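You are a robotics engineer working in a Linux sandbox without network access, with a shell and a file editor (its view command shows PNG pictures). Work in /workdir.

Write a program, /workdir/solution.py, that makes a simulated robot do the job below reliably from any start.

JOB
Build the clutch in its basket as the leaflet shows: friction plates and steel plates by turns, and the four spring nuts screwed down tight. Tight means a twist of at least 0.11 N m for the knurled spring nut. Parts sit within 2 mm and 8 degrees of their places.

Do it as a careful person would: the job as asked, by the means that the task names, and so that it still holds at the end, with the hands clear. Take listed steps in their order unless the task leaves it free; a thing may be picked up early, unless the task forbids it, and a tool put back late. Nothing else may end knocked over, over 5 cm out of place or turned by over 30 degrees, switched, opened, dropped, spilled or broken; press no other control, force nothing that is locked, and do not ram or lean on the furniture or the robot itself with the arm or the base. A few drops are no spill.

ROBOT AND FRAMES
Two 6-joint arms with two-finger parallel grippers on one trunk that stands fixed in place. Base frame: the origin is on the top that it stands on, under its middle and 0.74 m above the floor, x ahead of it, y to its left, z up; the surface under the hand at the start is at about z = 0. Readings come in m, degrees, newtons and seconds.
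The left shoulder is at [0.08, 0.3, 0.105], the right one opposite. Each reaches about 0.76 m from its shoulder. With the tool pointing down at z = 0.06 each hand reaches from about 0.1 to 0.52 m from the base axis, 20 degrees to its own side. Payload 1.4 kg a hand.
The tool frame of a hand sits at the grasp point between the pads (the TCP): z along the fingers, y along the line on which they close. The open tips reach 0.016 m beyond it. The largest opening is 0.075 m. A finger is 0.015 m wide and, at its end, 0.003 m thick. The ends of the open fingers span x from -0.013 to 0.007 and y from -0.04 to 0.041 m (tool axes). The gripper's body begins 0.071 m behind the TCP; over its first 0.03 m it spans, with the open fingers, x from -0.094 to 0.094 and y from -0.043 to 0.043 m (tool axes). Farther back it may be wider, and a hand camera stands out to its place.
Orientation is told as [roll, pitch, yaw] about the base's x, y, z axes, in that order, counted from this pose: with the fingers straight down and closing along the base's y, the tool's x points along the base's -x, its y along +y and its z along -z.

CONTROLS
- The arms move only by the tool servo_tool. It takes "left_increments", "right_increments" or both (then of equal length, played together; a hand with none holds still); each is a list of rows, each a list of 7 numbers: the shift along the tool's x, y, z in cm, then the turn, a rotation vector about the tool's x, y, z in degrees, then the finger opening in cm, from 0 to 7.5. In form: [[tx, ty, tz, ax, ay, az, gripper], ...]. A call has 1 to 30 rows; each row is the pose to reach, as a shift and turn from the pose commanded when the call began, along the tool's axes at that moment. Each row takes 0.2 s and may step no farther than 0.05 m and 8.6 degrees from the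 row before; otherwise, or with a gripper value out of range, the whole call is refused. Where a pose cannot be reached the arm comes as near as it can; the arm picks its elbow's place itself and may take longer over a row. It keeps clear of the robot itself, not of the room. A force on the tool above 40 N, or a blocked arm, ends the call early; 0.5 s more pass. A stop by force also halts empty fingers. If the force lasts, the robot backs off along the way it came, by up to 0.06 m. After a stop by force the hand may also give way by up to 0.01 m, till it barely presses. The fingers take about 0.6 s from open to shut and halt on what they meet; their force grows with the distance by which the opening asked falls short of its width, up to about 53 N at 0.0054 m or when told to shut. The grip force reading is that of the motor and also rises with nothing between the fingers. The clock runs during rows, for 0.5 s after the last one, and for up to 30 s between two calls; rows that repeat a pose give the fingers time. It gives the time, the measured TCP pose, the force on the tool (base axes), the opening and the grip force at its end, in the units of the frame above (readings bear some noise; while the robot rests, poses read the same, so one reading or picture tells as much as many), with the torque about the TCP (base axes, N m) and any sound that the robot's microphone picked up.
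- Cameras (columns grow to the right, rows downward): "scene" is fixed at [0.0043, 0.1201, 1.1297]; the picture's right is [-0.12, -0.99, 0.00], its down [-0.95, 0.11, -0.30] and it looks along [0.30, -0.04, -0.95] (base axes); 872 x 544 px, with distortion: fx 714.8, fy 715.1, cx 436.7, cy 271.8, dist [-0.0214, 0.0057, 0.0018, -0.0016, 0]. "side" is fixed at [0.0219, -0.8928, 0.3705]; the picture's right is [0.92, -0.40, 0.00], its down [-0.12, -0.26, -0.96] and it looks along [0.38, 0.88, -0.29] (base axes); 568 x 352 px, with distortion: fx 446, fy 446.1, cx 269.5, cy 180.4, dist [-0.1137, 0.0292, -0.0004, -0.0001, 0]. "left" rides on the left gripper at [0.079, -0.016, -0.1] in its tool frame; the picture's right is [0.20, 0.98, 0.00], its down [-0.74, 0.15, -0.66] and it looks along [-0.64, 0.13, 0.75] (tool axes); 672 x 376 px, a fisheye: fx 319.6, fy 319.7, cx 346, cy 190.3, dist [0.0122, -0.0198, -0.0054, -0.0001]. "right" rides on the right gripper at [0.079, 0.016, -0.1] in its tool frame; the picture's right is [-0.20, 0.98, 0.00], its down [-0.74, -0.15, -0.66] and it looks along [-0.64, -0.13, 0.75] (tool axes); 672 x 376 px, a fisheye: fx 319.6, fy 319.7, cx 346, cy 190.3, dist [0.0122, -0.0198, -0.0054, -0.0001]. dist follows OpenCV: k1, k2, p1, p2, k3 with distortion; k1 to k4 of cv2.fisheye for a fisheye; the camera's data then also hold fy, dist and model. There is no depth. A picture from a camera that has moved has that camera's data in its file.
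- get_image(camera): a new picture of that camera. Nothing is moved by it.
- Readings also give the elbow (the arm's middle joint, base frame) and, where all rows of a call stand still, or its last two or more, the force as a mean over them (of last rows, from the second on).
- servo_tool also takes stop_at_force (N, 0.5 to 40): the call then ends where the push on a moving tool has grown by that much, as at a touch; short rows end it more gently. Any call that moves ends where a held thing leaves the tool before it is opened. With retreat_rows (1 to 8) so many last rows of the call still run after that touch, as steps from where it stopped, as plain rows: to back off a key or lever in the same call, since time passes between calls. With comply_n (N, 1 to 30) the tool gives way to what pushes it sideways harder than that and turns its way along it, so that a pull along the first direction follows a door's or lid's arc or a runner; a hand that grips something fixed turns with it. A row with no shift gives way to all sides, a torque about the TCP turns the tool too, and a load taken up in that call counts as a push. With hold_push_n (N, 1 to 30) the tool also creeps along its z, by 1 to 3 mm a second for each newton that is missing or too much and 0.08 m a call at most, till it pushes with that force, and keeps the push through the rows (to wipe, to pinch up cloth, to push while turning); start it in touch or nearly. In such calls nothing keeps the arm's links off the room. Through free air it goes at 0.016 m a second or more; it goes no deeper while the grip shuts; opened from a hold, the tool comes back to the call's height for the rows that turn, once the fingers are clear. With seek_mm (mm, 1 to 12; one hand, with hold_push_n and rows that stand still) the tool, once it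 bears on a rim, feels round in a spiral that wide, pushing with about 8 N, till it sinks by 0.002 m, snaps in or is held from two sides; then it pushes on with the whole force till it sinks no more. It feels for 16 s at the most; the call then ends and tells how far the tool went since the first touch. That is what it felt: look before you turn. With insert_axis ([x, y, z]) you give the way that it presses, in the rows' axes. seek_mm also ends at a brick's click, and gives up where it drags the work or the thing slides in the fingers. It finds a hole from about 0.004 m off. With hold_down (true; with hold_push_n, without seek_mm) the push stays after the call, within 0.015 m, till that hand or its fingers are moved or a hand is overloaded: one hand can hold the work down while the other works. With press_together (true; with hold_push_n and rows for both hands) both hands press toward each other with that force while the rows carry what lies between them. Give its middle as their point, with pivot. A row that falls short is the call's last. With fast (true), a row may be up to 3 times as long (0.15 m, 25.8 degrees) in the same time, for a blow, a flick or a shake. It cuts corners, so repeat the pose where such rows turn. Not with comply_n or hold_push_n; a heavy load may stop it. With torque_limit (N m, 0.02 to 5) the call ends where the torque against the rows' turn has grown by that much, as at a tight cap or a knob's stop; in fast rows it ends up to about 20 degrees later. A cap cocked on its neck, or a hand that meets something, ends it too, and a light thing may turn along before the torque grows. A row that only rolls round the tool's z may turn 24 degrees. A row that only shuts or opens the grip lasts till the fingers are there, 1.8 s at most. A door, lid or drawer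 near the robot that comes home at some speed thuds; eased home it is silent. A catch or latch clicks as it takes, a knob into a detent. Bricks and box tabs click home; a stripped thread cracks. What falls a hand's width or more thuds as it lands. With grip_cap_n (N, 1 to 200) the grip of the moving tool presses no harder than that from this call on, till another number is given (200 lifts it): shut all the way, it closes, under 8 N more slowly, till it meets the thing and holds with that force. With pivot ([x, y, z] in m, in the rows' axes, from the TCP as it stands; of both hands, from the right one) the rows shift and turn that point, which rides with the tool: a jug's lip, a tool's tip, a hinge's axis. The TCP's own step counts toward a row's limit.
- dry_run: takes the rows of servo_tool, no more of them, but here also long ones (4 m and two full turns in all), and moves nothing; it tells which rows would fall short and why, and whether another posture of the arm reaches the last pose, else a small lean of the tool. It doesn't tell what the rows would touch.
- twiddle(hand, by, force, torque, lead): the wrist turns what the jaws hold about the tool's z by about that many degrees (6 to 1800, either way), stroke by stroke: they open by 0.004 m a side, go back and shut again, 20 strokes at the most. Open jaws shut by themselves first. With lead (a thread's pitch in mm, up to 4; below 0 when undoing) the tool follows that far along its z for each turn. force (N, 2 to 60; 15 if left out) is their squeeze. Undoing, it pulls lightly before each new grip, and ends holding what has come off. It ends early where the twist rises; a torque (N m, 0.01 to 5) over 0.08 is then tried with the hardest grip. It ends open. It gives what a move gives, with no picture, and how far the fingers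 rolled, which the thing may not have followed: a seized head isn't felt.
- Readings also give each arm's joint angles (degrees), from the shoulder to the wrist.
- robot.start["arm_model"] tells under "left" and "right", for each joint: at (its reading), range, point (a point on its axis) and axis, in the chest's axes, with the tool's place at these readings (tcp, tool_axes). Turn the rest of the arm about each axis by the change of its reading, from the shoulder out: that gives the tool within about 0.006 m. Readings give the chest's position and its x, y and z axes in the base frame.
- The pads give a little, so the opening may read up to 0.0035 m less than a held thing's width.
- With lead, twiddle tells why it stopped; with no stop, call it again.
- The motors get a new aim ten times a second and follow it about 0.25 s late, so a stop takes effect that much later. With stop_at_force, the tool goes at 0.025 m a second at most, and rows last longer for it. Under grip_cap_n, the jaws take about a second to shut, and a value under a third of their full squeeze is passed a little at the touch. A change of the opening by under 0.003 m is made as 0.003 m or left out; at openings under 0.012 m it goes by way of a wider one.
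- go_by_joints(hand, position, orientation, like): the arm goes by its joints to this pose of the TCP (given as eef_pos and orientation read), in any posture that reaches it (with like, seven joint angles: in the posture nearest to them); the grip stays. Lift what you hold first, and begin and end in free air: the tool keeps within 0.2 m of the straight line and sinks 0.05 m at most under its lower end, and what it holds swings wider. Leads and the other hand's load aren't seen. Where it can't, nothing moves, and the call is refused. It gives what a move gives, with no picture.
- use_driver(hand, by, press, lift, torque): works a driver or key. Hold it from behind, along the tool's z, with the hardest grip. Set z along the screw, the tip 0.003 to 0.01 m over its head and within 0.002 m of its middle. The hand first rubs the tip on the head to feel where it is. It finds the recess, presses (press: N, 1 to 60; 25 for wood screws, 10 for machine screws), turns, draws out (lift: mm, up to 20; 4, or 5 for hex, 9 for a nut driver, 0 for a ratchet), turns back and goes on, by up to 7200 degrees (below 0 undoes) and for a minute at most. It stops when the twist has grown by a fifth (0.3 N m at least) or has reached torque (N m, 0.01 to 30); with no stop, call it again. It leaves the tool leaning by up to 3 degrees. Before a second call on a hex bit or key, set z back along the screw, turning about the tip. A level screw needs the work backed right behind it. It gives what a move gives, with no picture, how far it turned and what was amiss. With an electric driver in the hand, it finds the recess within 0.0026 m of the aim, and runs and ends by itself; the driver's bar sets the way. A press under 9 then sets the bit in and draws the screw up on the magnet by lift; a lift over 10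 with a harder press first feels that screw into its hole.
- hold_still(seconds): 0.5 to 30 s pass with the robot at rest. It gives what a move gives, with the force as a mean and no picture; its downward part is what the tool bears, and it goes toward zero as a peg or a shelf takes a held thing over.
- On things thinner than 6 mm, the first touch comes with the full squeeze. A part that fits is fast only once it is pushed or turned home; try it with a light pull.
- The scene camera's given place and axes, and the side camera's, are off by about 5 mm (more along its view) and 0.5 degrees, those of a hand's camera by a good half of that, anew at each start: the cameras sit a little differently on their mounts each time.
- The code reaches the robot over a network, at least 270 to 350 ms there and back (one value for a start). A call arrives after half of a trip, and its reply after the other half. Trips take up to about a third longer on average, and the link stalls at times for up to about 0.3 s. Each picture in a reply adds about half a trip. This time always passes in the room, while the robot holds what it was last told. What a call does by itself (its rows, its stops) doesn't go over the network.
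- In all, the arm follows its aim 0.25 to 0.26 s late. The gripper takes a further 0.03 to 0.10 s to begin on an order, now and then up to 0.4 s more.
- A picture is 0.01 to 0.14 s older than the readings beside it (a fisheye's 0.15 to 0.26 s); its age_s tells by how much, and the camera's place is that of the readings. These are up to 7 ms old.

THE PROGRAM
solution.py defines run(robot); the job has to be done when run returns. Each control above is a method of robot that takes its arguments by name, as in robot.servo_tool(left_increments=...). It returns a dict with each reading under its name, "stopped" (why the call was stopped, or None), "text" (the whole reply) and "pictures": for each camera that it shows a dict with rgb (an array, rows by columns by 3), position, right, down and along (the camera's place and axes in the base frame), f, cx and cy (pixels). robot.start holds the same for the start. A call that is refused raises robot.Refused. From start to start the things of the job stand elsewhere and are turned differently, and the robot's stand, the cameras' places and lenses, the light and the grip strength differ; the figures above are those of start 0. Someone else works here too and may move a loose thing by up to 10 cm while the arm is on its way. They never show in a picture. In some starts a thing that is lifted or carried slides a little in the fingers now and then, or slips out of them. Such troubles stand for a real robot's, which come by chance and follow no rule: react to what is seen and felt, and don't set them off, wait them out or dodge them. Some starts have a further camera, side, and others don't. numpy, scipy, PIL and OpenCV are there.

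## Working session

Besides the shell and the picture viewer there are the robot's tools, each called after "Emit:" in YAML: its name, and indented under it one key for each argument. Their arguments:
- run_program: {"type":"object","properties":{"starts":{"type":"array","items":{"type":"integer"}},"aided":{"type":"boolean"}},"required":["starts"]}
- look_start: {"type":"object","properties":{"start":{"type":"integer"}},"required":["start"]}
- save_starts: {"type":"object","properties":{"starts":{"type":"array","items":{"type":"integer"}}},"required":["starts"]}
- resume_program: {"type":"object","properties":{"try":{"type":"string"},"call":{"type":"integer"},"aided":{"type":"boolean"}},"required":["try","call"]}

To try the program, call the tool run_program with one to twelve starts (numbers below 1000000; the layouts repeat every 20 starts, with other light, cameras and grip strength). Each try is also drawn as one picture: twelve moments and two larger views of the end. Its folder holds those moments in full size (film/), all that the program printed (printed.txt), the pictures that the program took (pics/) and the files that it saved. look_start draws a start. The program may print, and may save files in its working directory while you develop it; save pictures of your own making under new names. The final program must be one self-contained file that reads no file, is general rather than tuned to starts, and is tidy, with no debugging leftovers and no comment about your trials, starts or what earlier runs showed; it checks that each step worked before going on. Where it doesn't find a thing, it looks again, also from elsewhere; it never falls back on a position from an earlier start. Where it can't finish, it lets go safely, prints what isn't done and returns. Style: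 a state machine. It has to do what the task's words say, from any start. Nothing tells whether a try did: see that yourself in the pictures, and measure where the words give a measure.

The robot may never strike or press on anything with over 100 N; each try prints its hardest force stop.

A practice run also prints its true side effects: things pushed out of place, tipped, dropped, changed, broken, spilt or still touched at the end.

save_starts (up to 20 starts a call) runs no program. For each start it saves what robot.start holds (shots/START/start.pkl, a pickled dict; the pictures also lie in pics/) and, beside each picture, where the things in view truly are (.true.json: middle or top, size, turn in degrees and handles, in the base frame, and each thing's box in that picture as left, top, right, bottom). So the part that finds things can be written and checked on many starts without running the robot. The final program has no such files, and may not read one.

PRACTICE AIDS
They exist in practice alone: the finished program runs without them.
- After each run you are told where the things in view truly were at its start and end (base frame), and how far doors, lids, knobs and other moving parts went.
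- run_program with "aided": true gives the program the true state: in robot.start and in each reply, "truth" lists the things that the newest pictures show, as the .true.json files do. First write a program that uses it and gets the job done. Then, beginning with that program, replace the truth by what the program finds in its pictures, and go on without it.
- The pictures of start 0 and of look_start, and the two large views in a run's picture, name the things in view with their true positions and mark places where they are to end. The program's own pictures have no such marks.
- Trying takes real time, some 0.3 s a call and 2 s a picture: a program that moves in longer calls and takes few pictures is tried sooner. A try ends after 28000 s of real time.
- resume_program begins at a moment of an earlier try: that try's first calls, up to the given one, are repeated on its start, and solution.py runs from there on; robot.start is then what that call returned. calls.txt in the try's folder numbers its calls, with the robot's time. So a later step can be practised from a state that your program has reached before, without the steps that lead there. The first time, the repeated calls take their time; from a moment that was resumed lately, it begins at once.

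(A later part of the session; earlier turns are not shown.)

```bash
cd /workdir && cat tmp/e.py && echo ------- && cat tmp/e0.py
```

```text
def setup(job):
    c=Clutch(job.built[0]); c.twist=4*DEG
    for t in job.built[1:]: c.add(t)
    return c
def nutfit(hand,c,step):
    v=hand.snap(); off=c.register(v); seat=off@c.seat(step); best=None
    for dz in range(0,13,2):
        f=fit(NUT.shape,seat@level(z=dz),[v],[.2,.2,3,.01,.01,.001],(3,2,2,1.5),c.hiders(off)); best=f if best is None or f.score>best.score else best
    say('  NUT v%d'%v.no,round(best.score,2),to_twist(inv(seat)@best.pose)[:3],'tilt %.1f twist %.1f'%(tilt_of(best.pose)/DEG,c.twist/DEG),'tool',(inv(seat)@hand.pose())[:3,3]); return seat
def lineup(job,c,yaw=70):
    hand=job.hand; step=c.step; hand.held[:3,3]=[1,0,11.5]
    hand.straight(shifted(hand.pose(),10*Z),pace=.3)
    T=hand.pose(); y0=yaw_of(T@frame(DOWN)); hand.go(level(*T[:3,3],np.linspace(y0,yaw*DEG,30))@frame(DOWN))
    for attempt in range(5):
        v=hand.snap(); job.measure_load(v); off=c.register(v,[(NUT.shape,hand.pose()@hand.held)]); seat=off@c.seat(step)
        nut=hand.pose()@hand.held; miss=(inv(seat)@nut)[:3,3]; say('miss',miss,'tilt',tilt_of(nut)/DEG,'held',hand.held[:3,3],'lean',_lean(hand.pose()))
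        target=seat@level(yaw=yaw_of(inv(seat)@nut))
        if attempt and norm(miss[:2])<0.7: break
        hand.settle(target@level(z=10)@inv(hand.held),hand.held[:3,3],0.5)
    return target
def experiment(job):
    hand=job.hand; c=setup(job); step=c.step
    target=lineup(job,c,60)
    def rep(s): say(s,'nut',(inv(target)@hand.pose()@hand.held)[:3,3],'q6 %.0f'%(hand.q[5]/DEG),'w %.1f'%hand.width,hand.reply['left_wrist_force'],hand.reply['left_torque'])
    for z in (6,3,0,-3):
        hand.straight(target@level(z=z)@inv(hand.held),pace=.07,free=False); rep('down %d'%z)
    nutfit(hand,c,step)
    for k in range(8):
        z=(inv(target)@hand.pose()@hand.held)[2,3]
        ok=hand.follow(target@level(z=z-3,yaw=-np.linspace(0,180,37)*DEG)@inv(hand.held),free=False,torque_limit=0.15); rep('turn %d %s'%(k,ok))
        z=(inv(target)@hand.pose()@hand.held)[2,3]; y=yaw_of(inv(target)@hand.pose()@hand.held)%(2*np.pi)-2*np.pi; y=y if y>-4 else 0
        hand.straight(target@level(z=z+1,yaw=y)@inv(hand.held),free=False,rest=0)
        hand.set_grip(26,5); rep('open')
        hand.follow(target@level(z=z,yaw=np.linspace(y,0,37))@inv(hand.held)); rep('back'); nutfit(hand,c,step)
        hand.set_grip(0,5); rep('shut')
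-------
def setup(job):
    c=Clutch(job.built[0]); c.twist=4*DEG
    for t in job.built[1:]: c.add(t)
    return c
def nutfit(hand,c,step):
    v=hand.snap(); off=c.register(v); seat=off@c.seat(step); best=None
    for dz in range(0,13,2):
        f=fit(NUT.shape,seat@level(z=dz),[v],[.2,.2,3,.01,.01,.001],(3,2,2,1.5),c.hiders(off)); best=f if best is None or f.score>best.score else best
    say('  NUT v%d'%v.no,round(best.score,2),to_twist(inv(seat)@best.pose)[:3],'tilt %.1f twist %.1f'%(tilt_of(best.pose)/DEG,c.twist/DEG),'tool',(inv(seat)@hand.pose())[:3,3]); return seat
def lineup(job,c,yaw=70):
    hand=job.hand; step=c.step; hand.held[:3,3]=[1,0,11.5]
    hand.straight(shifted(hand.pose(),10*Z),pace=.3)
    T=hand.pose(); y0=yaw_of(T@frame(DOWN)); hand.go(level(*T[:3,3],np.linspace(y0,yaw*DEG,30))@frame(DOWN))
    for attempt in range(5):
        v=hand.snap(); job.measure_load(v); off=c.register(v,[(NUT.shape,hand.pose()@hand.held)]); seat=off@c.seat(step)
        nut=hand.pose()@hand.held; miss=(inv(seat)@nut)[:3,3]; say('miss',miss,'tilt',tilt_of(nut)/DEG,'held',hand.held[:3,3],'lean',_lean(hand.pose()))
        target=seat@level(yaw=yaw_of(inv(seat)@nut))
        if attempt and norm(miss[:2])<0.7: break
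        hand.settle(target@level(z=10)@inv(hand.held),hand.held[:3,3],0.5)
    return target
```

```bash
cd /workdir && cat src/b_shape.py src/c_view.py
```

```text
from a_geom import *


# ---------------------------------------------------------------- shapes

class Shape:
    """A thing's edges, to look for in pictures, and its solids, which hide and obstruct."""

    def __init__(self):
        self.points, self.tangents = np.zeros((0, 3)), np.zeros((0, 3))
        self.walls, self.blocks = [], []
        self.tubes = np.zeros((0, 9))

    def add(self, points, tangents):
        self.points = np.vstack([self.points, points])
        self.tangents = np.vstack([self.tangents, unit(np.broadcast_to(tangents, points.shape))])

    def line(self, a, b, count, turn=0.0):
        a, b = np.array([a, b], float) @ about(Z, turn * DEG).T
        self.add(a + (b - a) * (np.arange(count)[:, None] + 0.5) / count, b - a)

    def ring(self, radius, z, count, centre=(0, 0), span=(0, 360)):
        R = about(Z, (span[0] + (span[1] - span[0]) * (np.arange(count) + 0.5) / count) * DEG)
        self.add(R[..., 0] * radius + [*centre, z], R[..., 1])

    def wall(self, radius, low, high, count, centre=(0, 0)):
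        """The outline of an upright cylinder, which depends on the viewpoint."""
        self.walls.append((radius, low, high, count, np.array(centre, float)))

    def tube(self, inner, outer, low, high, centre=(0, 0), teeth=(0, 0, 0)):
        """teeth: their number, the angle of the first and their half width (below 0 for gaps)."""
        self.tubes = np.vstack([self.tubes, [*centre, inner, outer, low, high, teeth[0], teeth[1] * DEG, teeth[2]]])

    def block(self, middle, half):
        self.blocks.append((np.array(middle, float), np.array(half, float)))

    def join(self, other, at):
        """Takes over another shape's solids, and those of its edges that show a turn about z."""
        points = other.points + at
        telling = np.abs((other.tangents * unit(np.cross(Z, points))).sum(1)) < 0.9
        self.add(points[telling], other.tangents[telling])
        self.walls += [(radius, low + at[2], high + at[2], count, centre + at[:2])
                       for radius, low, high, count, centre in other.walls if norm(centre + at[:2]) > 1]
        self.tubes = np.vstack([self.tubes, other.tubes + [*at[:2], 0, 0, at[2], at[2], 0, 0, 0]])

    def edges(self, eye):
        points, tangents = [self.points], [self.tangents]
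        for radius, low, high, count, centre in self.walls:
            way = eye[:2] - centre
            if norm(way) > radius * 1.2:
                for sign in (1, -1):
                    angle = np.arctan2(way[1], way[0]) + sign * np.arccos(radius / norm(way))
                    foot = np.r_[centre + radius * np.array([np.cos(angle), np.sin(angle)]), low]
                    points.append(foot + Z * (high - low) * (np.arange(count)[:, None] + 0.5) / count)
                    tangents.append(np.tile(Z, (count, 1)))
        return np.vstack(points), np.vstack(tangents)

    @staticmethod
    def off_teeth(tube, x, y):
        count, first, half = tube[6:9]
        aside = np.hypot(x, y) * np.abs(np.sin(wrap(np.arctan2(y, x) - first, 2 * np.pi / count)))
        return np.sign(half) * aside - half

    def hides(self, points, eye, skin=0.3):
        hidden = np.zeros(len(points), bool)
        way = eye - points
        flat = (way[:, :2] ** 2).sum(1) + 1e-9
        for tube in self.tubes:
            start = points[:, :2] - tube[:2]
            nearest = -(start * way[:, :2]).sum(1) / flat
            miss = ((start + nearest[:, None] * way[:, :2]) ** 2).sum(1)
            inner, outer = (np.sqrt(np.maximum(r ** 2 - miss, 0) / flat)
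                            for r in (tube[2] + skin * (tube[2] > 0), tube[3] - skin))
            ends = np.sort((tube[4:6, None] + [[skin], [-skin]] - points[:, 2]) / (way[:, 2] + 1e-9), 0)
            low = np.maximum(np.maximum(ends[0], 0), nearest - outer)
            high = np.minimum(np.minimum(ends[1], 1), nearest + outer)
            for enter, leave in ((low, np.minimum(high, nearest - inner)), (np.maximum(low, nearest + inner), high)):
                hit = leave > enter
                if tube[6] and hit.any():
                    at = start[hit] + np.linspace(enter[hit], leave[hit], 4)[..., None] * way[hit, :2]
                    hit[hit] = (self.off_teeth(tube, at[..., 0], at[..., 1]) < -skin).any(0)
                hidden |= hit
        return hidden

    def distance(self, points):
        """How far points lie outside the solids; below 0 inside."""
        def join(*gaps):
            return np.sqrt(sum(np.maximum(gap, 0) ** 2 for gap in gaps)) + np.minimum(np.maximum.reduce(gaps), 0)

        least = np.full(points.shape[:-1], np.inf)
        for tube in self.tubes:
            x, y = points[..., 0] - tube[0], points[..., 1] - tube[1]
            radius = np.hypot(x, y)
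            gaps = [np.maximum(radius - tube[3], tube[2] - radius) if tube[2] else radius - tube[3],
                    np.maximum(points[..., 2] - tube[5], tube[4] - points[..., 2])]
            if tube[6]:
                gaps.append(self.off_teeth(tube, x, y))
            least = np.minimum(least, join(*gaps))
        for middle, half in self.blocks:
            least = np.minimum(least, join(*np.moveaxis(np.abs(points - middle) - half, -1, 0)))
        return least


def around(radius, first, count):
    return about(Z, (first + np.arange(count) * 360 / count) * DEG)[:, :2, 0] * radius


POSTS = around(29.05, 45, 4)


def basket_shape():
    s = Shape()
    for turn in range(0, 360, 90):
        s.line((75, -75, 8.5), (75, 75, 8.5), 24, turn)
    for bolt in around(84.85, 45, 4):
        s.ring(5.95, 12.9, 10, bolt)
        s.tube(0, 6, 0, 13, bolt)
    s.ring(61.05, 27.1, 60)
    for turn in range(0, 360, 60):
        for radius, z, gap in ((61.1, 70, 9.1), (58, 70, 9.1), (54.95, 66.9, 7.4), (54.95, 32, 7.4)):
            end, slot = np.arcsin(np.array([gap, 7.4]) / radius) / DEG
            angles = np.array([end, 20 + slot / 3, 40 - slot / 3, 60 - end])
            corners = about(Z, angles * DEG)[..., 0] * radius + Z * z
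            for a, b in zip(corners, corners[1:]):
                s.line(a, b, 4, turn)
        for y in (-7.4, 7.4):
            for x in (60.65, 54.45):
                s.line((x, y, 34), (x, y, 65), 8, turn)
    s.wall(8.5, 32, 66, 10)
    s.ring(6.5, 69, 16)
    s.ring(8.5, 32, 16)
    s.block((0, 0, 5), (75, 75, 5))
    s.tube(0, 61.05, 0, 32)
    s.tube(0, 68, 14, 24)
    s.tube(55.2, 60.8, 0, 66.9, teeth=(6, 0, -7.6))
    s.tube(58, 60.8, 66, 70, teeth=(6, 0, -9.1))
    s.tube(0, 8.5, 0, 66)
    s.tube(0, 6.5, 65, 69)
    return s


def hub_shape():
    s = Shape()
    s.ring(53, 4.4, 80)
    for turn in range(15, 360, 30):
        for y in (-5.7, 5.7):
            s.line((40.95, y, 5.4), (40.95, y, 20), 5, turn)
        s.line((40.95, -5.7, 4.4), (40.95, 5.7, 4.4), 3, turn)
        s.ring(37.65, 25.4, 3, span=(turn + 9, turn + 21))
    s.ring(13, 36.2, 30)
    s.ring(8.7, 36.2, 24)
    s.ring(13, 25.4, 24)
    s.wall(13, 25.4, 36.2, 3)
    for post in POSTS:
        s.wall(4.94, 25.4, 55, 10, post)
        s.ring(4.94, 56.5, 10, post)
        s.ring(4.94, 25.4, 10, post)
        s.wall(2.55, 56.5, 62, 4, post)
        s.ring(1.55, 64, 6, post)
        s.tube(0, 4.94, 25, 56.5, post)
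        s.tube(0, 2.55, 56, 63, post)
    s.tube(0, 53, 0, 4.4)
    s.tube(0, 37.65, 0, 25.4)
    s.tube(37, 40.95, 0, 21, teeth=(12, 15, 5.7))
    s.tube(8.7, 13, 25, 36.2)
    return s


def friction_shape():
    s = Shape()
    for turn in range(0, 360, 60):
        s.ring(53.3, 3, 14, span=(turn + 8, turn + 52))
        s.line((60, -6.5, 3), (60, 6.5, 3), 4, turn)
        for y in (-6.5, 6.5):
            s.line((52.3, y, 3), (60, y, 3), 3, turn)
    s.ring(42.3, 3, 80)
    s.tube(42.3, 53.3, 0, 3)
    s.tube(53, 60, 0, 3, teeth=(6, 0, 6.5))
    return s


def steel_shape():
    s = Shape()
    s.ring(53, 2, 100)
    for turn in range(0, 360, 30):
        s.ring(41.9, 2, 5, span=(turn + 7, turn + 23))
        s.line((38.35, -3.35, 2), (38.35, 3.35, 2), 3, turn)
        for y in (-3.35, 3.35):
            s.line((41.4, y, 2), (38.85, y, 2), 2, turn)
    s.tube(41.9, 53, 0, 2)
    s.tube(38.35, 42, 0, 2, teeth=(12, 0, 3.35))
    return s


def pressure_shape():
    s = Shape()
    s.ring(53, 7.9, 100)
    s.ring(53, 0, 100)
    s.ring(17.6, 24, 30)
    s.ring(14.3, 24, 30)
    s.ring(17.6, 7.9, 30)
    s.ring(14.3, 18, 24)
    s.wall(17.6, 7.9, 24, 5)
    for post in POSTS:
        s.ring(5.5, 7.9, 14, post)
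    s.tube(0, 53, 0, 7.9)
    s.tube(14.3, 17.6, 7, 24)
    s.tube(0, 17.6, 7, 18)
    return s


def bush_shape(inner, outer, half, marks=(), rounded=0.0, sunk=0.0):
    """A round part with a bore, the same way up or down; its origin is its middle."""
    s = Shape()
    for side in (1, -1):
        s.ring(outer - 0.2 * rounded, side * (half - rounded), 36)
        s.ring(inner, side * (half - rounded - sunk), 12 + int(inner * 1.5))
        for radius in marks:
            s.ring(radius, side * half, 12 + int(radius * 1.5))
    s.wall(outer - 0.2 * rounded, rounded - half, half - rounded, int(half))
    s.tube(inner - 0.3 + sunk, outer, -half + 0.8 * rounded, half - 0.8 * rounded)
    return s


def pin_shape():
    s = Shape()
    s.ring(7.3, 11.1, 28)
    s.ring(7.3, 0, 28)
    s.ring(3.4, -13, 14)
    s.wall(7.3, 0, 11.1, 8)
    s.wall(3.4, -13, 0, 8)
    s.tube(0, 7.4, 0, 11.2)
    s.tube(0, 3.4, -13, 1)
    return s


PITCH = 144.0  # between the plates on a tray
TRAY_TOP, RAIL_TOP = 9.0, 17.0


def tray_shape(side):
    """The origin lies amid the four pairs of rails; side is 1 for the left tray and -1 for the right."""
    s = Shape()
    corners = np.array([[139, 139, TRAY_TOP], [139, -195, TRAY_TOP], [-139, -195, TRAY_TOP], [-139, 139, TRAY_TOP]])
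    for a, b in zip(corners * [1, side, 1], np.roll(corners, 1, 0) * [1, side, 1]):
        s.line(a, b, 40)
    s.block((0, -28 * side, 0), (139, 167, TRAY_TOP))
    return s


def fittings_shape(side):
    """The rails on a tray, with the pegs for the springs or the socket for the pin."""
    s = Shape()
    for x in (-PITCH / 2, PITCH / 2):
        for y in np.add.outer([-PITCH / 2, PITCH / 2], [-29, 29]).flat:
            s.block((x, y, 0), (57, 4, RAIL_TOP))
            for edge in (y - 4, y + 4):
                s.line((x - 57, edge, RAIL_TOP), (x + 57, edge, RAIL_TOP), 10)
    for x, y, radius, top in [(-115 + 46 * k, -168, 4.5, 23) for k in range(4)] if side > 0 else [(121, 172, 8, 30)]:
        s.tube(0, radius, 0, top, (x, y))
        s.ring(radius, top, 12, (x, y))
    return s


LEAFLET_LEAN = 30 * DEG


def leaflet_shape():
    """The card's face, with z up along it from the middle of its foot, and what stands behind it."""
    s = Shape()
    s.line((0, -210, 0), (0, 210, 0), 80)
    for y in (-210, 210):
        s.line((0, y, 0), (0, y, 297), 40)
    s.block((90, 0, 148.5), (90, 210, 148.5))
    return s
from b_shape import *


# ---------------------------------------------------------------- fitting shapes to pictures

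WOOD = np.array([0.17, 0.32])  # its usual log ratios of red to green and of green to blue


def camera_frame(picture):
    axes = np.array([picture["right"], picture["down"], picture["along"]]).T
    return frame(Rot.from_matrix(axes).as_matrix(), np.array(picture["position"]) * 1000)


class View:
    """A picture with its lens, the camera's pose and the pixels that may be used."""

    def __init__(self, picture):
        self.rgb = picture["rgb"]
        self.size = np.array(self.rgb.shape[1::-1])
        self.focal = np.array([picture["f"], picture.get("fy", picture["f"])])
        self.centre = np.array([picture["cx"], picture["cy"]])
        self.dist = np.array(picture.get("dist", [0.0] * 5), float)
        self.fisheye = picture.get("model") == "fisheye"
        self.pose = camera_frame(picture)
        self.tone = cv2.GaussianBlur(np.sqrt(self.rgb.astype(np.float32) + 10) * 22, (0, 0), 0.6)
        self.free = np.ones(self.rgb.shape[:2], np.uint8)
        self.directions = self.colours = None

    def lens(self, points):
        """Pixels of points that are given in the camera's frame."""
        d, flat = self.dist, points[..., :2]
        if self.fisheye:
            radius = norm(flat) + 1e-9
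            angle = np.arctan2(radius, points[..., 2])
            square = np.minimum(angle ** 2, 2)
            flat = flat * (angle * np.polyval([d[3], d[2], d[1], d[0], 1], square) / radius)[..., None]
        else:
            flat = flat / np.maximum(points[..., 2:], 1)
            square = np.minimum((flat ** 2).sum(-1, keepdims=True), 1)
            flat = flat * (np.polyval([d[4], d[1], d[0], 1], square) + 2 * flat @ d[[3, 2], None]) + square * d[[3, 2]]
        return flat * self.focal + self.centre

    def pixels(self, points):
        return self.lens((points - self.pose[:3, 3]) @ self.pose[:3, :3])

    def rays(self, pixels):
        pixels = np.reshape(pixels, (-1, 1, 2)).astype(float)
        K = np.r_[np.c_[np.diag(self.focal), self.centre], [Z]]
        flat = (cv2.fisheye.undistortPoints if self.fisheye else cv2.undistortPoints)(pixels, K, self.dist)
        return unit(np.c_[flat.reshape(-1, 2), np.ones(len(pixels))]) @ self.pose[:3, :3].T

    def ground(self, pixels, z):
        """Where the rays through these pixels meet the height z."""
        rays = self.rays(pixels)
        return self.pose[:3, 3] + rays * (z - self.pose[2, 3]) / np.minimum(rays[:, 2:], -1e-3)

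    def usable(self, pixels):
        column, row = np.moveaxis(np.clip(pixels.round().astype(int), 0, self.size - 1), -1, 0)
        return (self.free[row, column] > 0) & ((pixels > 4) & (pixels < self.size - 5)).all(-1)

    def cover(self, pixels, grow=7):
        hull = cv2.convexHull(pixels.round().astype(np.int32))
        cv2.fillConvexPoly(self.free, hull, 0)
        cv2.polylines(self.free, [hull], True, 0, grow)

    def colour(self, name):
        """How much each pixel looks like this colour, 0 to 1; hues count from that of the wood."""
        def ramp(value, low, high):
            return np.clip((value - low) / (high - low), 0, 1)

        if self.colours is None:
            logs = np.log(cv2.GaussianBlur(self.rgb.astype(np.float32), (0, 0), 0.7) + 6)
            hue = logs[..., :2] - logs[..., 1:]
            wood = (self.free > 0) & (norm(hue - WOOD) < 0.2)
            hue -= np.median(hue[wood], 0) if wood.sum() > 5000 else np.float32(WOOD)
            wood = (norm(hue) < 0.11).astype(np.float32)[..., None]
            hue -= cv2.blur(hue * wood, (61, 61)) / (cv2.blur(wood, (61, 61))[..., None] + 0.05)
            red, yellow = hue[..., 0], hue[..., 1]
            self.colours = {"grey": ramp(-red - yellow, 0.1, 0.3), "blue": ramp(-red - yellow, 0.6, 0.9),
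                            "brass": ramp(yellow - red / 2, 0.12, 0.34) * ramp(red, 0.35, 0.25),
                            "brown": ramp(red - yellow / 3, 0.05, 0.15) * ramp(red, 0.6, 0.4),
                            "red": ramp(red, 0.4, 0.7) * ramp(yellow, 0.25, 0.1)}
        return self.colours[name] * self.free

    def outline(self, shape, T, others=()):
        """The shape's edge points that this picture shows, with their tangents."""
        eye = carry(inv(T), self.pose[None, :3, 3])[0]
        points, tangents = shape.edges(eye)
        world = carry(T, points)
        keep = self.usable(self.pixels(world)) & (norm(np.cross(tangents, unit(eye - points))) > 0.3)
        keep[keep] = ~shape.hides(points[keep], eye)
        for other, place in others:
            local = carry(inv(place), np.vstack([self.pose[:3, 3], world[keep]]))
            keep[keep] = ~other.hides(local[1:], local[0])
        return points[keep], tangents[keep]

    def normals(self, T, points, tangents):
        """Pixels of edge points, the edge's normal there, and its shift per twist of the shape."""
        near = self.pixels(carry(T, points + 0.01 * np.r_[[0 * X], np.eye(3)][:, None]))
        slope = np.moveaxis(near[1:] - near[0], 0, 1) / 0.01
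        normals = unit((tangents[:, None] @ slope)[:, 0, ::-1] * [-1, 1])
        shift = (slope @ normals[..., None])[..., 0]
        return near[0], normals, np.c_[shift, np.cross(points, shift)]

    def nearest_edges(self, pixels, normals, reach):
        """The distance along each normal to the best edge within reach, and its strength."""
        steps = np.arange(-np.ceil(reach) - 2, np.ceil(reach) + 2.1, 0.5)
        profile = 0
        for aside in (-1, 0, 1):
            at = (pixels + aside * normals[:, ::-1] * [1, -1])[:, None] + normals[:, None] * steps[:, None]
            profile = profile + cv2.remap(self.tone, at.astype(np.float32), None, cv2.INTER_CUBIC,
                                          borderMode=cv2.BORDER_REPLICATE) / 3
        slope = norm(profile[:, 2:] - profile[:, :-2])
        before, here, after = slope[:, :-2], slope[:, 1:-1], slope[:, 2:]
        offset = steps[2:-2] + 0.25 * (before - after) / np.minimum(before - 2 * here + after, -1e-6)
        peak = (here >= before) & (here > after) & (np.abs(offset) <= reach)
        offset, strength = offset * peak, here ** 2 / (here ** 2 + 100) * peak
        best = np.arange(len(pixels)), (strength * np.exp(-(offset / reach) ** 2)).argmax(1)
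        return offset[best], strength[best]

    def agreement(self, pixels, normals):
        """How well the picture has edges with these normals at these pixels, on average."""
        if self.directions is None:
            smooth = cv2.GaussianBlur(self.tone, (0, 0), 0.8)
            gx, gy = cv2.Sobel(smooth, cv2.CV_32F, 1, 0) / 8, cv2.Sobel(smooth, cv2.CV_32F, 0, 1) / 8
            xx, xy, yy = (gx * gx).sum(2), (gx * gy).sum(2), (gy * gy).sum(2)
            maps = np.array([cv2.GaussianBlur(((xx * c * c + 2 * xy * c * s + yy * s * s) / (xx + yy + 25)) ** 2, (0, 0), 1.2)
                             for c, s in around(1, 0, 16)[:8].astype(np.float32)])
            self.directions = (maps - maps.mean(0)) * self.free
        bins = np.round(np.arctan2(normals[:, 1], normals[:, 0]) / (np.pi / 8)).astype(int) % 8
        column, row = np.moveaxis(np.clip(pixels.round().astype(int), 0, self.size - 1), -1, 0)
        return self.directions[bins, row, column].mean(-1)

    def likeness(self, shape, T, others=()):
        """How well the picture's edges agree with a shape at this pose."""
        points, tangents = self.outline(shape, T, others)
        return self.agreement(*self.normals(T, points, tangents)[:2]) if len(points) >= 8 else 0.0


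class Fit:
    def __init__(self, pose, score=0.0, information=None, count=0):
        self.pose, self.score, self.information, self.count = pose, score, information, count


def fit(shape, T, views, spread, reaches=(6, 4, 3, 2, 2, 1.5, 1.5), others=()):
    """Draws a shape onto the edges of the pictures; spread: how far it may stray, as a twist."""
    start, prior = T, np.diag(np.asarray(spread, float) ** -2)
    for step, reach in enumerate(reaches):
        if step % 3 == 0:
            seen = [(view, *view.outline(shape, T, others)) for view in views]
            seen = [item for item in seen if len(item[1]) >= 8]
        if not seen:
            return Fit(T)
        found = []
        for view, points, tangents in seen:
            pixels, normals, slope = view.normals(T, points, tangents)
            found.append((slope, *view.nearest_edges(pixels, normals, reach)))
        slope, offset, strength = map(np.concatenate, zip(*found))
        strayed, change = to_twist(inv(start) @ T), np.zeros(6)
        for _ in range(4):
            weighed = slope.T * strength / (1 + ((offset - slope @ change) / (0.3 * reach)) ** 2)
            change = np.linalg.solve(weighed @ slope + prior, weighed @ offset - prior @ strayed)
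        T = T @ from_twist(change)
    score = np.mean(strength * np.exp(-(offset - slope @ change) ** 2 / 0.8))
    return Fit(T, score, weighed @ slope, len(offset))


def scan(shape, guesses, view, radius, step, others=(), keep=3):
    """Slides each guessed pose about on the level, and gives the best matches."""
    ticks = np.arange(-radius, radius + 0.01, step)
    shifts = np.stack(np.meshgrid(ticks, ticks, 0), -1).reshape(-1, 3)
    ranked = []
    for T in guesses:
        points, tangents = view.outline(shape, T, others)
        if len(points) >= 8:
            thin = max(1, len(points) // 120)
            normals = view.normals(T, points[::thin], tangents[::thin])[1]
            scores = view.agreement(view.pixels(carry(T, points[::thin]) + shifts[:, None]), normals)
            ranked.append((scores.max(), shifted(T, shifts[scores.argmax()])))
    return [T for _, T in sorted(ranked, key=lambda item: -item[0])[:keep]]
```

```bash
cd /workdir && cat src/d_hand.py src/d_kin.py src/e_arm.py src/f_calib.py src/g_world.py
```

```text
from c_view import *


# ---------------------------------------------------------------- the gripper, in the tool's frame

TIP = 15.5
FINGER = np.array([  # z, x of the far edge, thickness; the edge beside the camera is straight
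    [TIP, -5.9, 2.5], [14.0, -7.3, 3.0], [-1.85, -22.5, 5.8], [-5.85, -26.3, 6.5], [-11.3, -30.6, 7.5],
    [-27.85, -43.7, 14.4], [-45.85, -60.0, 21.9], [-54.0, -70.0, 27.0], [-71.0, -90.0, 22.0]])
FINGER_BACK = 5.7


def finger_slice(z, width, side):
    """The corners of a finger's cross-section: inner back, outer back, outer far, inner far."""
    far, thick = (np.interp(-z, -FINGER[:, 0], FINGER[:, k]) for k in (1, 2))
    inner, outer = side * (width / 2 - 0.1 + (16 - z) * 0.041), side * (width / 2 + thick)
    return np.array([[FINGER_BACK, inner, z], [FINGER_BACK, outer, z], [far, outer, z], [far, inner, z]])


def finger_outline(width, eye_y):
    s = Shape()
    for side in (1, -1):
        slices = [finger_slice(z, width, side) for z in FINGER[:7, 0]]
        for a, b in zip(slices, slices[1:]):
            s.line(a[1], b[1], 2 + int(a[0, 2] - b[0, 2]) // 3)
        s.line(slices[0][0] + side * 0.5 * Y, slices[0][1] - side * Y, 4)
        if width / 2 - side * eye_y > 7:
            for a, b in ((slices[0][0], slices[0][3]), (slices[0][3], slices[3][3]), (slices[3][3], slices[5][3])):
                s.line(a, b, 8)
        elif width / 2 - side * eye_y < -3:
            s.line(slices[0][0], slices[5][0], 12)
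    return s


def cover_hand(view, eye, width):
    """Takes the gripper and the lens's dark corners out of a hand camera's picture."""
    view.free[:] = 0
    cv2.circle(view.free, view.centre.astype(int), int(1.02 * view.focal[0]), 1, -1)
    for side in (1, -1):
        corners = [view.lens(carry(inv(eye), finger_slice(z, width, side))) for z in FINGER[:, 0]]
        for a, b in zip(corners, corners[1:]):
            view.cover(np.vstack([a, b]), 6)
    body = np.array([[x, y, z] for x in (-94, -40, 0) for y in np.linspace(-50, 50, 5) for z in (-63, -100)])
    view.cover(view.lens(carry(inv(eye), body)))


def hand_points(width):
    """Points on the fingers, and on the gripper's body, camera and wrist."""
    fingers = []
    for side in (1, -1):
        for z in (TIP, 11, 5, -2, -10, -19, -30, -45, -60):
            a, b, c, d = finger_slice(z, width, side)
            share = np.linspace(0, 1, 3 if z > 0 else 5)[:, None]
            thin = side * (width / 2 + min(abs(c[1]) - width / 2, 8))
            fingers += [b + ([c[0], thin, z] - b) * share, a + (d - a) * share[[0, 1, -1]]]
    body = [[x, y, -68] for x in (-94, -70, -45, -20, 5) for y in (-45, -22, 0, 22, 45)]
    body += [[x, y, z] for x, z in ((-94, -130), (-80, -200), (-44, -240), (5, -200)) for y in (-40, 0, 40)]
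    body += [[x, y, z] for x, z in ((66, -90), (96, -86), (108, -115)) for y in (-36, 0, 36)]
    return np.vstack(fingers), np.array(body, float)
from a_geom import *


# ---------------------------------------------------------------- kinematics

class Chain:
    """One arm's joints: turn of the base, three pitches, the wrist's swing and its roll."""

    def __init__(self, model, chest):
        used = [0, 1, 3, 4, 5, 6]
        points = (np.array(model["point"])[used] + chest) * 1000
        axes = unit(np.array(model["axis"])[used])
        tool = frame(Rot.from_matrix(np.array(model["tool_axes"]).T).as_matrix(),
                     (np.array(model["tcp"]) + chest) * 1000)
        wrist = points[5] + axes[5] * ((points[4] - points[5]) @ axes[5])
        self.base = np.r_[points[0, :2], points[1, 2]]
        self.shoulder = norm(points[1] - self.base)
        self.links = norm(np.diff([*points[1:4], wrist], axis=0))
        self.hand = (tool[:3, 3] - wrist) @ tool[:3, :3]
        q = self.joints(tool)
        sign = np.sign((self.pose(q, axes=True)[2] * axes).sum(1))
        spans = (np.array(model["range"]) - np.array(model["at"])[:, None])[used] * DEG
        self.low, self.high = np.sort(q[:, None] + sign[:, None] * spans).T

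    def pose(self, q, axes=False):
        """The tool's pose; with axes, also a point on each joint's axis and its direction."""
        turn = about(Z, q[..., 0])
        pitch = np.cumsum(q[..., 1:4], -1)
        links = self.links[:, None] * np.stack([np.cos(pitch), 0 * pitch, -np.sin(pitch)], -1)
        plane = np.concatenate([0 * links[..., :1, :], np.cumsum(links, -2)], -2) + self.shoulder * X
        points = plane @ np.swapaxes(turn, -1, -2) + self.base
        fore = turn @ about(Y, pitch[..., 2] - np.pi / 2)
        R = fore @ about(X, q[..., 4]) @ about(Z, q[..., 5]) @ DOWN
        T = frame(R, points[..., 3, :] + R @ self.hand)
        if not axes:
            return T
        points = points[..., [0, 0, 1, 2, 3, 3], :]
        points[..., 0, :] = self.base
        side = turn[..., 1]
        return T, points, np.stack([turn[..., 2], side, side, side, fore[..., 0], -R[..., 2]], -2)

    def joints(self, T):
        """Joint angles for a pose, elbow up; out of reach, the arm comes out straight."""
        wrist = T[..., :3, 3] - T[..., :3, :3] @ self.hand - self.base
        turn = np.arctan2(wrist[..., 1], wrist[..., 0])
        M = about(Z, -turn) @ T[..., :3, :3] @ DOWN
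        pitch = np.arctan2(M[..., 0, 2], M[..., 2, 2]) + np.pi / 2
        upper, lower, last = self.links
        out = norm(wrist[..., :2]) - self.shoulder - last * np.cos(pitch)
        drop = -wrist[..., 2] - last * np.sin(pitch)
        elbow = np.arccos(np.clip((out ** 2 + drop ** 2 - upper ** 2 - lower ** 2) / (2 * upper * lower), -1, 1))
        lift = np.arctan2(drop, out) - np.arctan2(lower * np.sin(elbow), upper + lower * np.cos(elbow))
        return np.stack([turn, lift, elbow, pitch - lift - elbow, -np.arcsin(np.clip(M[..., 1, 2], -1, 1)),
                         np.arctan2(M[..., 1, 0], M[..., 1, 1])], -1)

    def weight(self, q):
        """The rough torque that the arm's own weight puts on each joint, N m."""
        T, points, axes = self.pose(q, axes=True)
        ends = np.concatenate([points[..., 1:5, :], T[..., None, :3, 3]], -2)
        middles = (ends[..., 1:, :] + ends[..., :-1, :]) / 2
        borne = np.triu(np.ones((4, 4)))[[0, 0, 1, 2, 3, 3]] * [1.5, 1.0, 0.5, 0.9]
        moment = borne @ middles - borne.sum(1)[:, None] * points
        return (np.cross(moment, -9.8e-3 * Z) * axes).sum(-1)

    def margin(self, q):
        return np.minimum(q - self.low, self.high - q).min(-1)
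from c_view import *
from d_kin import *


# ---------------------------------------------------------------- moving an arm

STICK = np.array([0.2, 0.52, 0.33, 0.2, 0.33, 0.26]) * DEG  # lag of a moving joint, from friction
ROW_SHIFT, ROW_TURN = 32.0, 7.0 * DEG
OPEN = 75.0


class Arm:
    """Takes true poses, and makes up for the errors of the readings and for the joints' friction.

    errors: shift and turn of the base (6), zero offsets (6) and give under weight (6) of the
    joints, shift of the fingers (3), shift and turn of the camera on its mount (6).
    """

    def __init__(self, robot, side):
        self.robot, self.side = robot, side
        self.sign = 1 if side == "left" else -1
        self.chain = Chain(robot.start["arm_model"][side], np.array(robot.start["chest position"]))
        self.errors = np.zeros(27)
        self.sag = np.zeros(6)
        self.grip = OPEN
        self.read(robot.start)
        self.mount = inv(self.chain.pose(self.q)) @ camera_frame(robot.start["pictures"][side])
        self.command, self.wanted, self.sure = None, self.q, False

    def read(self, reply):
        turn = Rot.from_euler("xyz", reply[self.side + "_orientation"], degrees=True).as_matrix()
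        self.q = self.chain.joints(frame(turn @ DOWN, np.array(reply[self.side + "_eef_pos"]) * 1000))
        self.width = reply[self.side + "_gripper_width"] * 1000
        self.reply = reply

    def footing(self, errors):
        return frame(p=self.chain.base) @ from_twist(errors[..., :6]) @ frame(p=-self.chain.base)

    def pose(self, q=None, errors=None):
        q = self.q if q is None else q
        errors = self.errors if errors is None else errors
        true = q + errors[..., 6:12] + errors[..., 12:18] * self.chain.weight(q)
        return self.footing(errors) @ self.chain.pose(true) @ frame(p=errors[..., 18:21])

    def eye(self, errors=None):
        """The camera's pose in the tool's frame."""
        return self.mount @ from_twist((self.errors if errors is None else errors)[..., 21:])

    def joints(self, T):
        true = self.chain.joints(inv(self.footing(self.errors)) @ T @ frame(p=-self.errors[18:21])) - self.errors[6:12]
        return true - self.errors[12:18] * self.chain.weight(true)

    def eased(self, T):
        """Leans the tool outward about its grasp point as far as the wrist needs."""
        for _ in range(5):
            q = self.joints(T)
            excess = np.maximum(q[..., 3] - self.chain.high[3] + 4 * DEG, 0)
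            T = frame(rotation(-excess[..., None] * about(Z, q[..., 0])[..., 1]) @ T[..., :3, :3], T[..., :3, 3])
        return T

    def strain(self, T):
        """What it costs to come near the joints' ends with a pose; infinite beyond them."""
        q = self.joints(T)
        margin = np.minimum(self.chain.margin(q), q[..., 2] - 8 * DEG) / DEG
        return np.where(margin > 2.5, np.maximum(8 - margin, 0) ** 2 / 60, np.inf)

    def rejoin(self):
        """Gives the arm a known command again; only in free air."""
        goal = self.eased(self.chain.pose(self.q))
        angles = Rot.from_matrix(goal[:3, :3] @ DOWN).as_euler("xyz", degrees=True)
        self.read(self.robot.go_by_joints(hand=self.side, position=(goal[:3, 3] / 1000).tolist(),
                                          orientation=angles.tolist()))
        self.command, self.wanted, self.sure = goal, self.chain.joints(goal), True

    def play(self, commands, **options):
        """Sends poses as rows; tells whether they all ran."""
        for first in range(0, len(commands), 30):
            part = commands[first:first + 30]
            steps = to_twist(inv(self.command) @ part)
            rows = np.c_[steps[:, :3] / 10, steps[:, 3:] / DEG, np.full(len(part), self.grip / 10)]
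            self.read(self.robot.servo_tool(**{self.side + "_increments": rows.tolist()}, **options))
            self.command = part[-1]
            lag = to_twist(inv(part[-1]) @ self.chain.pose(self.q))
            if self.reply["stopped"] or norm(lag[:3]) > 28 or norm(lag[3:]) > 6 * DEG:
                self.command, self.wanted = self.chain.pose(self.q), self.q
                self.sure = False
                return False
        return True

    def follow(self, path, free=True, pace=1.0, rest=2, **options):
        """Moves through true poses; in free air the lag that is left teaches the joints' sag."""
        before = self.q
        wanted = np.vstack([before, self.joints(np.reshape(path, (-1, 4, 4)))])
        poses = self.chain.pose(wanted)
        legs = to_twist(inv(poses[:-1]) @ poses[1:])
        length = np.r_[0, np.cumsum(np.maximum(norm(legs[:, :3]) / ROW_SHIFT, norm(legs[:, 3:]) / ROW_TURN) + 1e-6)]
        count = int(np.ceil(length[-1] / pace))
        marks = np.r_[0, 0.3, np.arange(1, count + 1), count + 0.5, count + 0.8] / (count + 0.8) * length[-1]
        wanted = np.stack([np.interp(marks, length, column) for column in wanted.T], 1)
        lead, leads = np.zeros(6), []
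        for step in np.diff(wanted, axis=0):
            lead = np.clip(lead + step / (0.12 * DEG), -1, 1)
            leads.append(lead)
        commands = np.clip(wanted[1:] + self.sag + STICK * leads, self.chain.low + 0.3 * DEG, self.chain.high - 0.3 * DEG)
        commands = np.vstack([commands] + [commands[-1]] * rest)
        if not self.play(self.chain.pose(commands), **options):
            return False
        self.wanted = wanted[-1]
        if free and rest:
            lag = commands[-1] - self.q
            moved = np.abs(self.q - before) > 0.15 * DEG
            self.sag = np.where(moved, self.sag + 0.6 * (lag - STICK * lead - self.sag),
                                np.clip(self.sag, lag - STICK, lag + STICK)).clip(-2.5 * DEG, 2.5 * DEG)
        return True

    def line(self, goal, **options):
        return self.follow(between(self.pose(), goal, np.linspace(0.2, 1, 5)), **options)

    def set_grip(self, opening, rows=4, **options):
        self.grip = float(np.clip(opening, 0, OPEN))
        return self.play(np.array([self.command] * rows), **options)
from d_hand import *
from e_arm import *


# ---------------------------------------------------------------- learning the arms' errors

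ERROR_SPREAD = np.r_[[8] * 3, [0.015] * 3, [0.05] * 6, [0.012] * 6, [1.5] * 3, [2.5] * 3, [0.004] * 3]
LOOSE = np.r_[[10.0] * 3, [0.1] * 3]


def take_view(arm, picture):
    view = View(picture)
    view.arm, view.q, view.width = arm, arm.q, arm.width
    place_view(view)
    return view


def place_view(view):
    view.pose = view.arm.pose(view.q) @ view.arm.eye()
    view.directions = None
    cover_hand(view, view.arm.eye(), view.width)


def whitener(information, floor):
    """Scales a twist's residual by how well a fit knows it."""
    covariance = np.linalg.inv(information + 1e-3 * np.diag(LOOSE ** -2)) + np.diag(np.square(floor))
    return np.linalg.inv(np.linalg.cholesky(covariance))


class Calibration:
    """Finds both arms' errors from how level things of known height look from many postures."""

    def __init__(self, arms):
        self.arms = arms
        self.sightings = {arm: [] for arm in arms}
        self.mounts = {}
        self.places = {}

    def fit_mount(self, arm, views):
        """Where the camera sits, from the outline of the fingers at several openings."""
        T, prior = inv(arm.mount), np.diag(ERROR_SPREAD[21:] ** -2)
        outlines = [finger_outline(view.width, arm.mount[1, 3]) for view in views]
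        for reach in (18, 14, 10, 8, 6, 5, 4, 3, 2, 2, 1.5):
            found = []
            for view, outline in zip(views, outlines):
                pixels, normals, slope = view.normals(view.pose @ T, outline.points, outline.tangents)
                found.append((slope, *view.nearest_edges(pixels, normals, reach)))
            slope, offset, strength = map(np.concatenate, zip(*found))
            strayed, change = to_twist(arm.mount @ T), np.zeros(6)
            for _ in range(4):
                weighed = slope.T * strength / (1 + ((offset - slope @ change) / (0.3 * reach)) ** 2)
                change = np.linalg.solve(weighed @ slope + prior, weighed @ offset - prior @ strayed)
            T = T @ from_twist(change)
        self.mounts[arm] = inv(T), whitener(weighed @ slope / 4, [0.15] * 3 + [0.002] * 3)
        arm.errors[21:] = to_twist(inv(T @ arm.mount))
        return np.mean(strength * np.exp(-(offset - slope @ change) ** 2 / 0.8))

    def add(self, view, key, found, z):
        if key not in self.places:
            self.places[key] = np.array([*found.pose[:2, 3], z, yaw_of(found.pose)])
        self.sightings[view.arm].append((key, view.q, inv(view.pose) @ found.pose,
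                                         whitener(found.information, [0.3] * 3 + [0.002] * 3)))

    def place(self, key):
        return level(*self.places[key])

    def solve(self, rounds=4):
        keys = list(self.places)
        size = 27 * len(self.arms) + 3 * len(keys)
        nudge = np.r_[ERROR_SPREAD, 5, 5, 0.05] * 1e-3
        trials = np.vstack([np.zeros(30), np.diag(nudge)])[:, None]
        for _ in range(rounds):
            normal, pull = np.eye(size) * 1e-6, np.zeros(size)

            def take(columns, values):
                slope = ((values[1:len(columns) + 1] - values[0]) / nudge[:len(columns), None]).T
                weight = 1 / (1 + values[0] @ values[0] / 12)
                normal[np.ix_(columns, columns)] += weight * slope.T @ slope
                pull[columns] -= weight * slope.T @ values[0]

            for number, arm in enumerate(self.arms):
                own = np.arange(27) + 27 * number
                errors = arm.errors + trials[..., :27]
                normal[own, own] += ERROR_SPREAD ** -2
                pull[own] -= arm.errors * ERROR_SPREAD ** -2
                if arm in self.mounts:
                    eye, scale = self.mounts[arm]
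                    take(own, to_twist(eye @ inv(arm.eye(errors[:, 0]))) @ scale.T)
                if self.sightings[arm]:
                    names, q, seen, scales = zip(*self.sightings[arm])
                    places = np.array([self.places[name] for name in names]) + np.insert(trials[..., 27:], 2, 0, -1)
                    cameras = arm.pose(np.array(q), errors) @ arm.eye(errors)
                    misses = to_twist(inv(cameras @ np.array(seen)) @ level(*np.moveaxis(places, -1, 0)))
                    for k, name in enumerate(names):
                        take(np.r_[own, size - 3 * (len(keys) - keys.index(name)) + np.arange(3)], misses[:, k] @ scales[k].T)
            change = np.linalg.solve(normal, pull)
            for number, arm in enumerate(self.arms):
                arm.errors = arm.errors + change[27 * number:][:27]
            for key, step in zip(keys, change[27 * len(self.arms):].reshape(-1, 3)):
                self.places[key] = self.places[key] + np.insert(step, 2, 0)
from f_calib import *


# ---------------------------------------------------------------- the things on the bench

class Kind:
    """period: the turn that leaves it the same, 0 if round; rest: its origin's height when it stands."""

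    def __init__(self, name, shape, colour=None, count=1, period=360, rest=0.0):
        self.name, self.shape, self.colour, self.count = name, shape, colour, count
        self.period, self.rest = period * DEG, rest
        rims = [(around(tube[3], 0, 12 if tube[3] < 20 else 24) + tube[:2], z) for tube in shape.tubes for z in tube[4:6]]
        hull = [np.insert(rim, 2, z, 1) for rim, z in rims]
        signs = np.stack(np.meshgrid(*[(-1, 1)] * 3), -1).reshape(-1, 3)
        self.hull = np.vstack(hull + [middle + half * signs for middle, half in shape.blocks])
        self.size = norm(self.hull).max()
        self.radius = norm(self.hull[:, :2]).max()


BASKET = Kind("basket", basket_shape(), "grey", period=180)
HUB = Kind("hub", hub_shape(), "grey", period=90)
FRICTION = Kind("friction plate", friction_shape(), "brown", 4, 60)
STEEL = Kind("steel plate", steel_shape(), "grey", 3, 30)
PRESSURE = Kind("pressure plate", pressure_shape(), "red", period=90)
SPACER = Kind("spacer", bush_shape(9.6, 16, 4), "brass", 1, 0, 4)
BEARING = Kind("bearing", bush_shape(3.85, 12.9, 6, (6.4, 10.3)), "grey", 1, 0, 6)
PIN = Kind("pin", pin_shape(), "grey", 1, 0, 13)
SPRING = Kind("spring", bush_shape(5.85, 8, 11.25, rounded=1.2), "blue", 4, 0, 11.1)
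NUT = Kind("nut", bush_shape(3.15, 9.8, 6, sunk=1.0), "brass", 4, 0, 6)
LEAFLET = Kind("leaflet", leaflet_shape())
TRAYS = {side: Kind("tray", tray_shape(side)) for side in (1, -1)}
FITTINGS = {side: Kind("fittings", fittings_shape(side)) for side in (1, -1)}
LARGE, SMALL = (HUB, PRESSURE, FRICTION, STEEL), (SPRING, SPACER, NUT, BEARING, PIN)


class Thing:
    """close: a hand's camera has measured it; seen: where the scene camera last had it."""

    def __init__(self, kind, pose):
        self.kind, self.pose = kind, pose
        self.close, self.seen = False, pose[:3, 3]

    @property
    def at(self):
        return self.pose[:3, 3]

    def distance(self, points):
        if self.kind in SMALL and not self.close:
            return np.maximum(norm((points - self.at)[..., :2]) - self.kind.size, points[..., 2] - TRAY_TOP - 2 * self.kind.size)
        return self.kind.shape.distance((points - self.at) @ self.pose[:3, :3])

    def bounds(self):
        if self.kind in SMALL:
            return self.at - 2 * self.kind.size, self.at + 2 * self.kind.size
        hull = carry(self.pose, self.kind.hull)
        return hull.min(0) - 1, hull.max(0) + 1


def gaps(things, points, reach, slack=0.0):
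    """The least distance of each set of points from the bench and from each thing, up to reach."""
    found = [(points[..., 2] - slack).min(-1)]
    slack = np.broadcast_to(slack, points.shape[:-1])
    first, last = points.reshape(-1, 3).min(0), points.reshape(-1, 3).max(0)
    for thing in things:
        low, high = thing.bounds() + np.array([[-1], [1]]) * (reach + slack.max())
        if (low < last).all() and (high > first).all():
            near = ((points > low) & (points < high)).all(-1)
            distances = np.full(near.shape, float(reach))
            distances[near] = thing.distance(points[near]) - slack[near]
            found.append(distances.min(-1))
    return np.minimum(found, reach)


def stands(arms):
    """The arms' feet and the camera's pole."""
    s = Shape()
    for arm in arms:
        s.tube(0, 50, 0, 400, arm.chain.base[:2])
        s.block((*arm.chain.base[:2], 0), (38, 103, 6))
    s.tube(0, 54, 0, 20)
    s.tube(0, 36, 0, 700)
    return Thing(Kind("stand", s), level())


def hiders(things):
    return [(thing.kind.shape, thing.pose) for thing in things]
```

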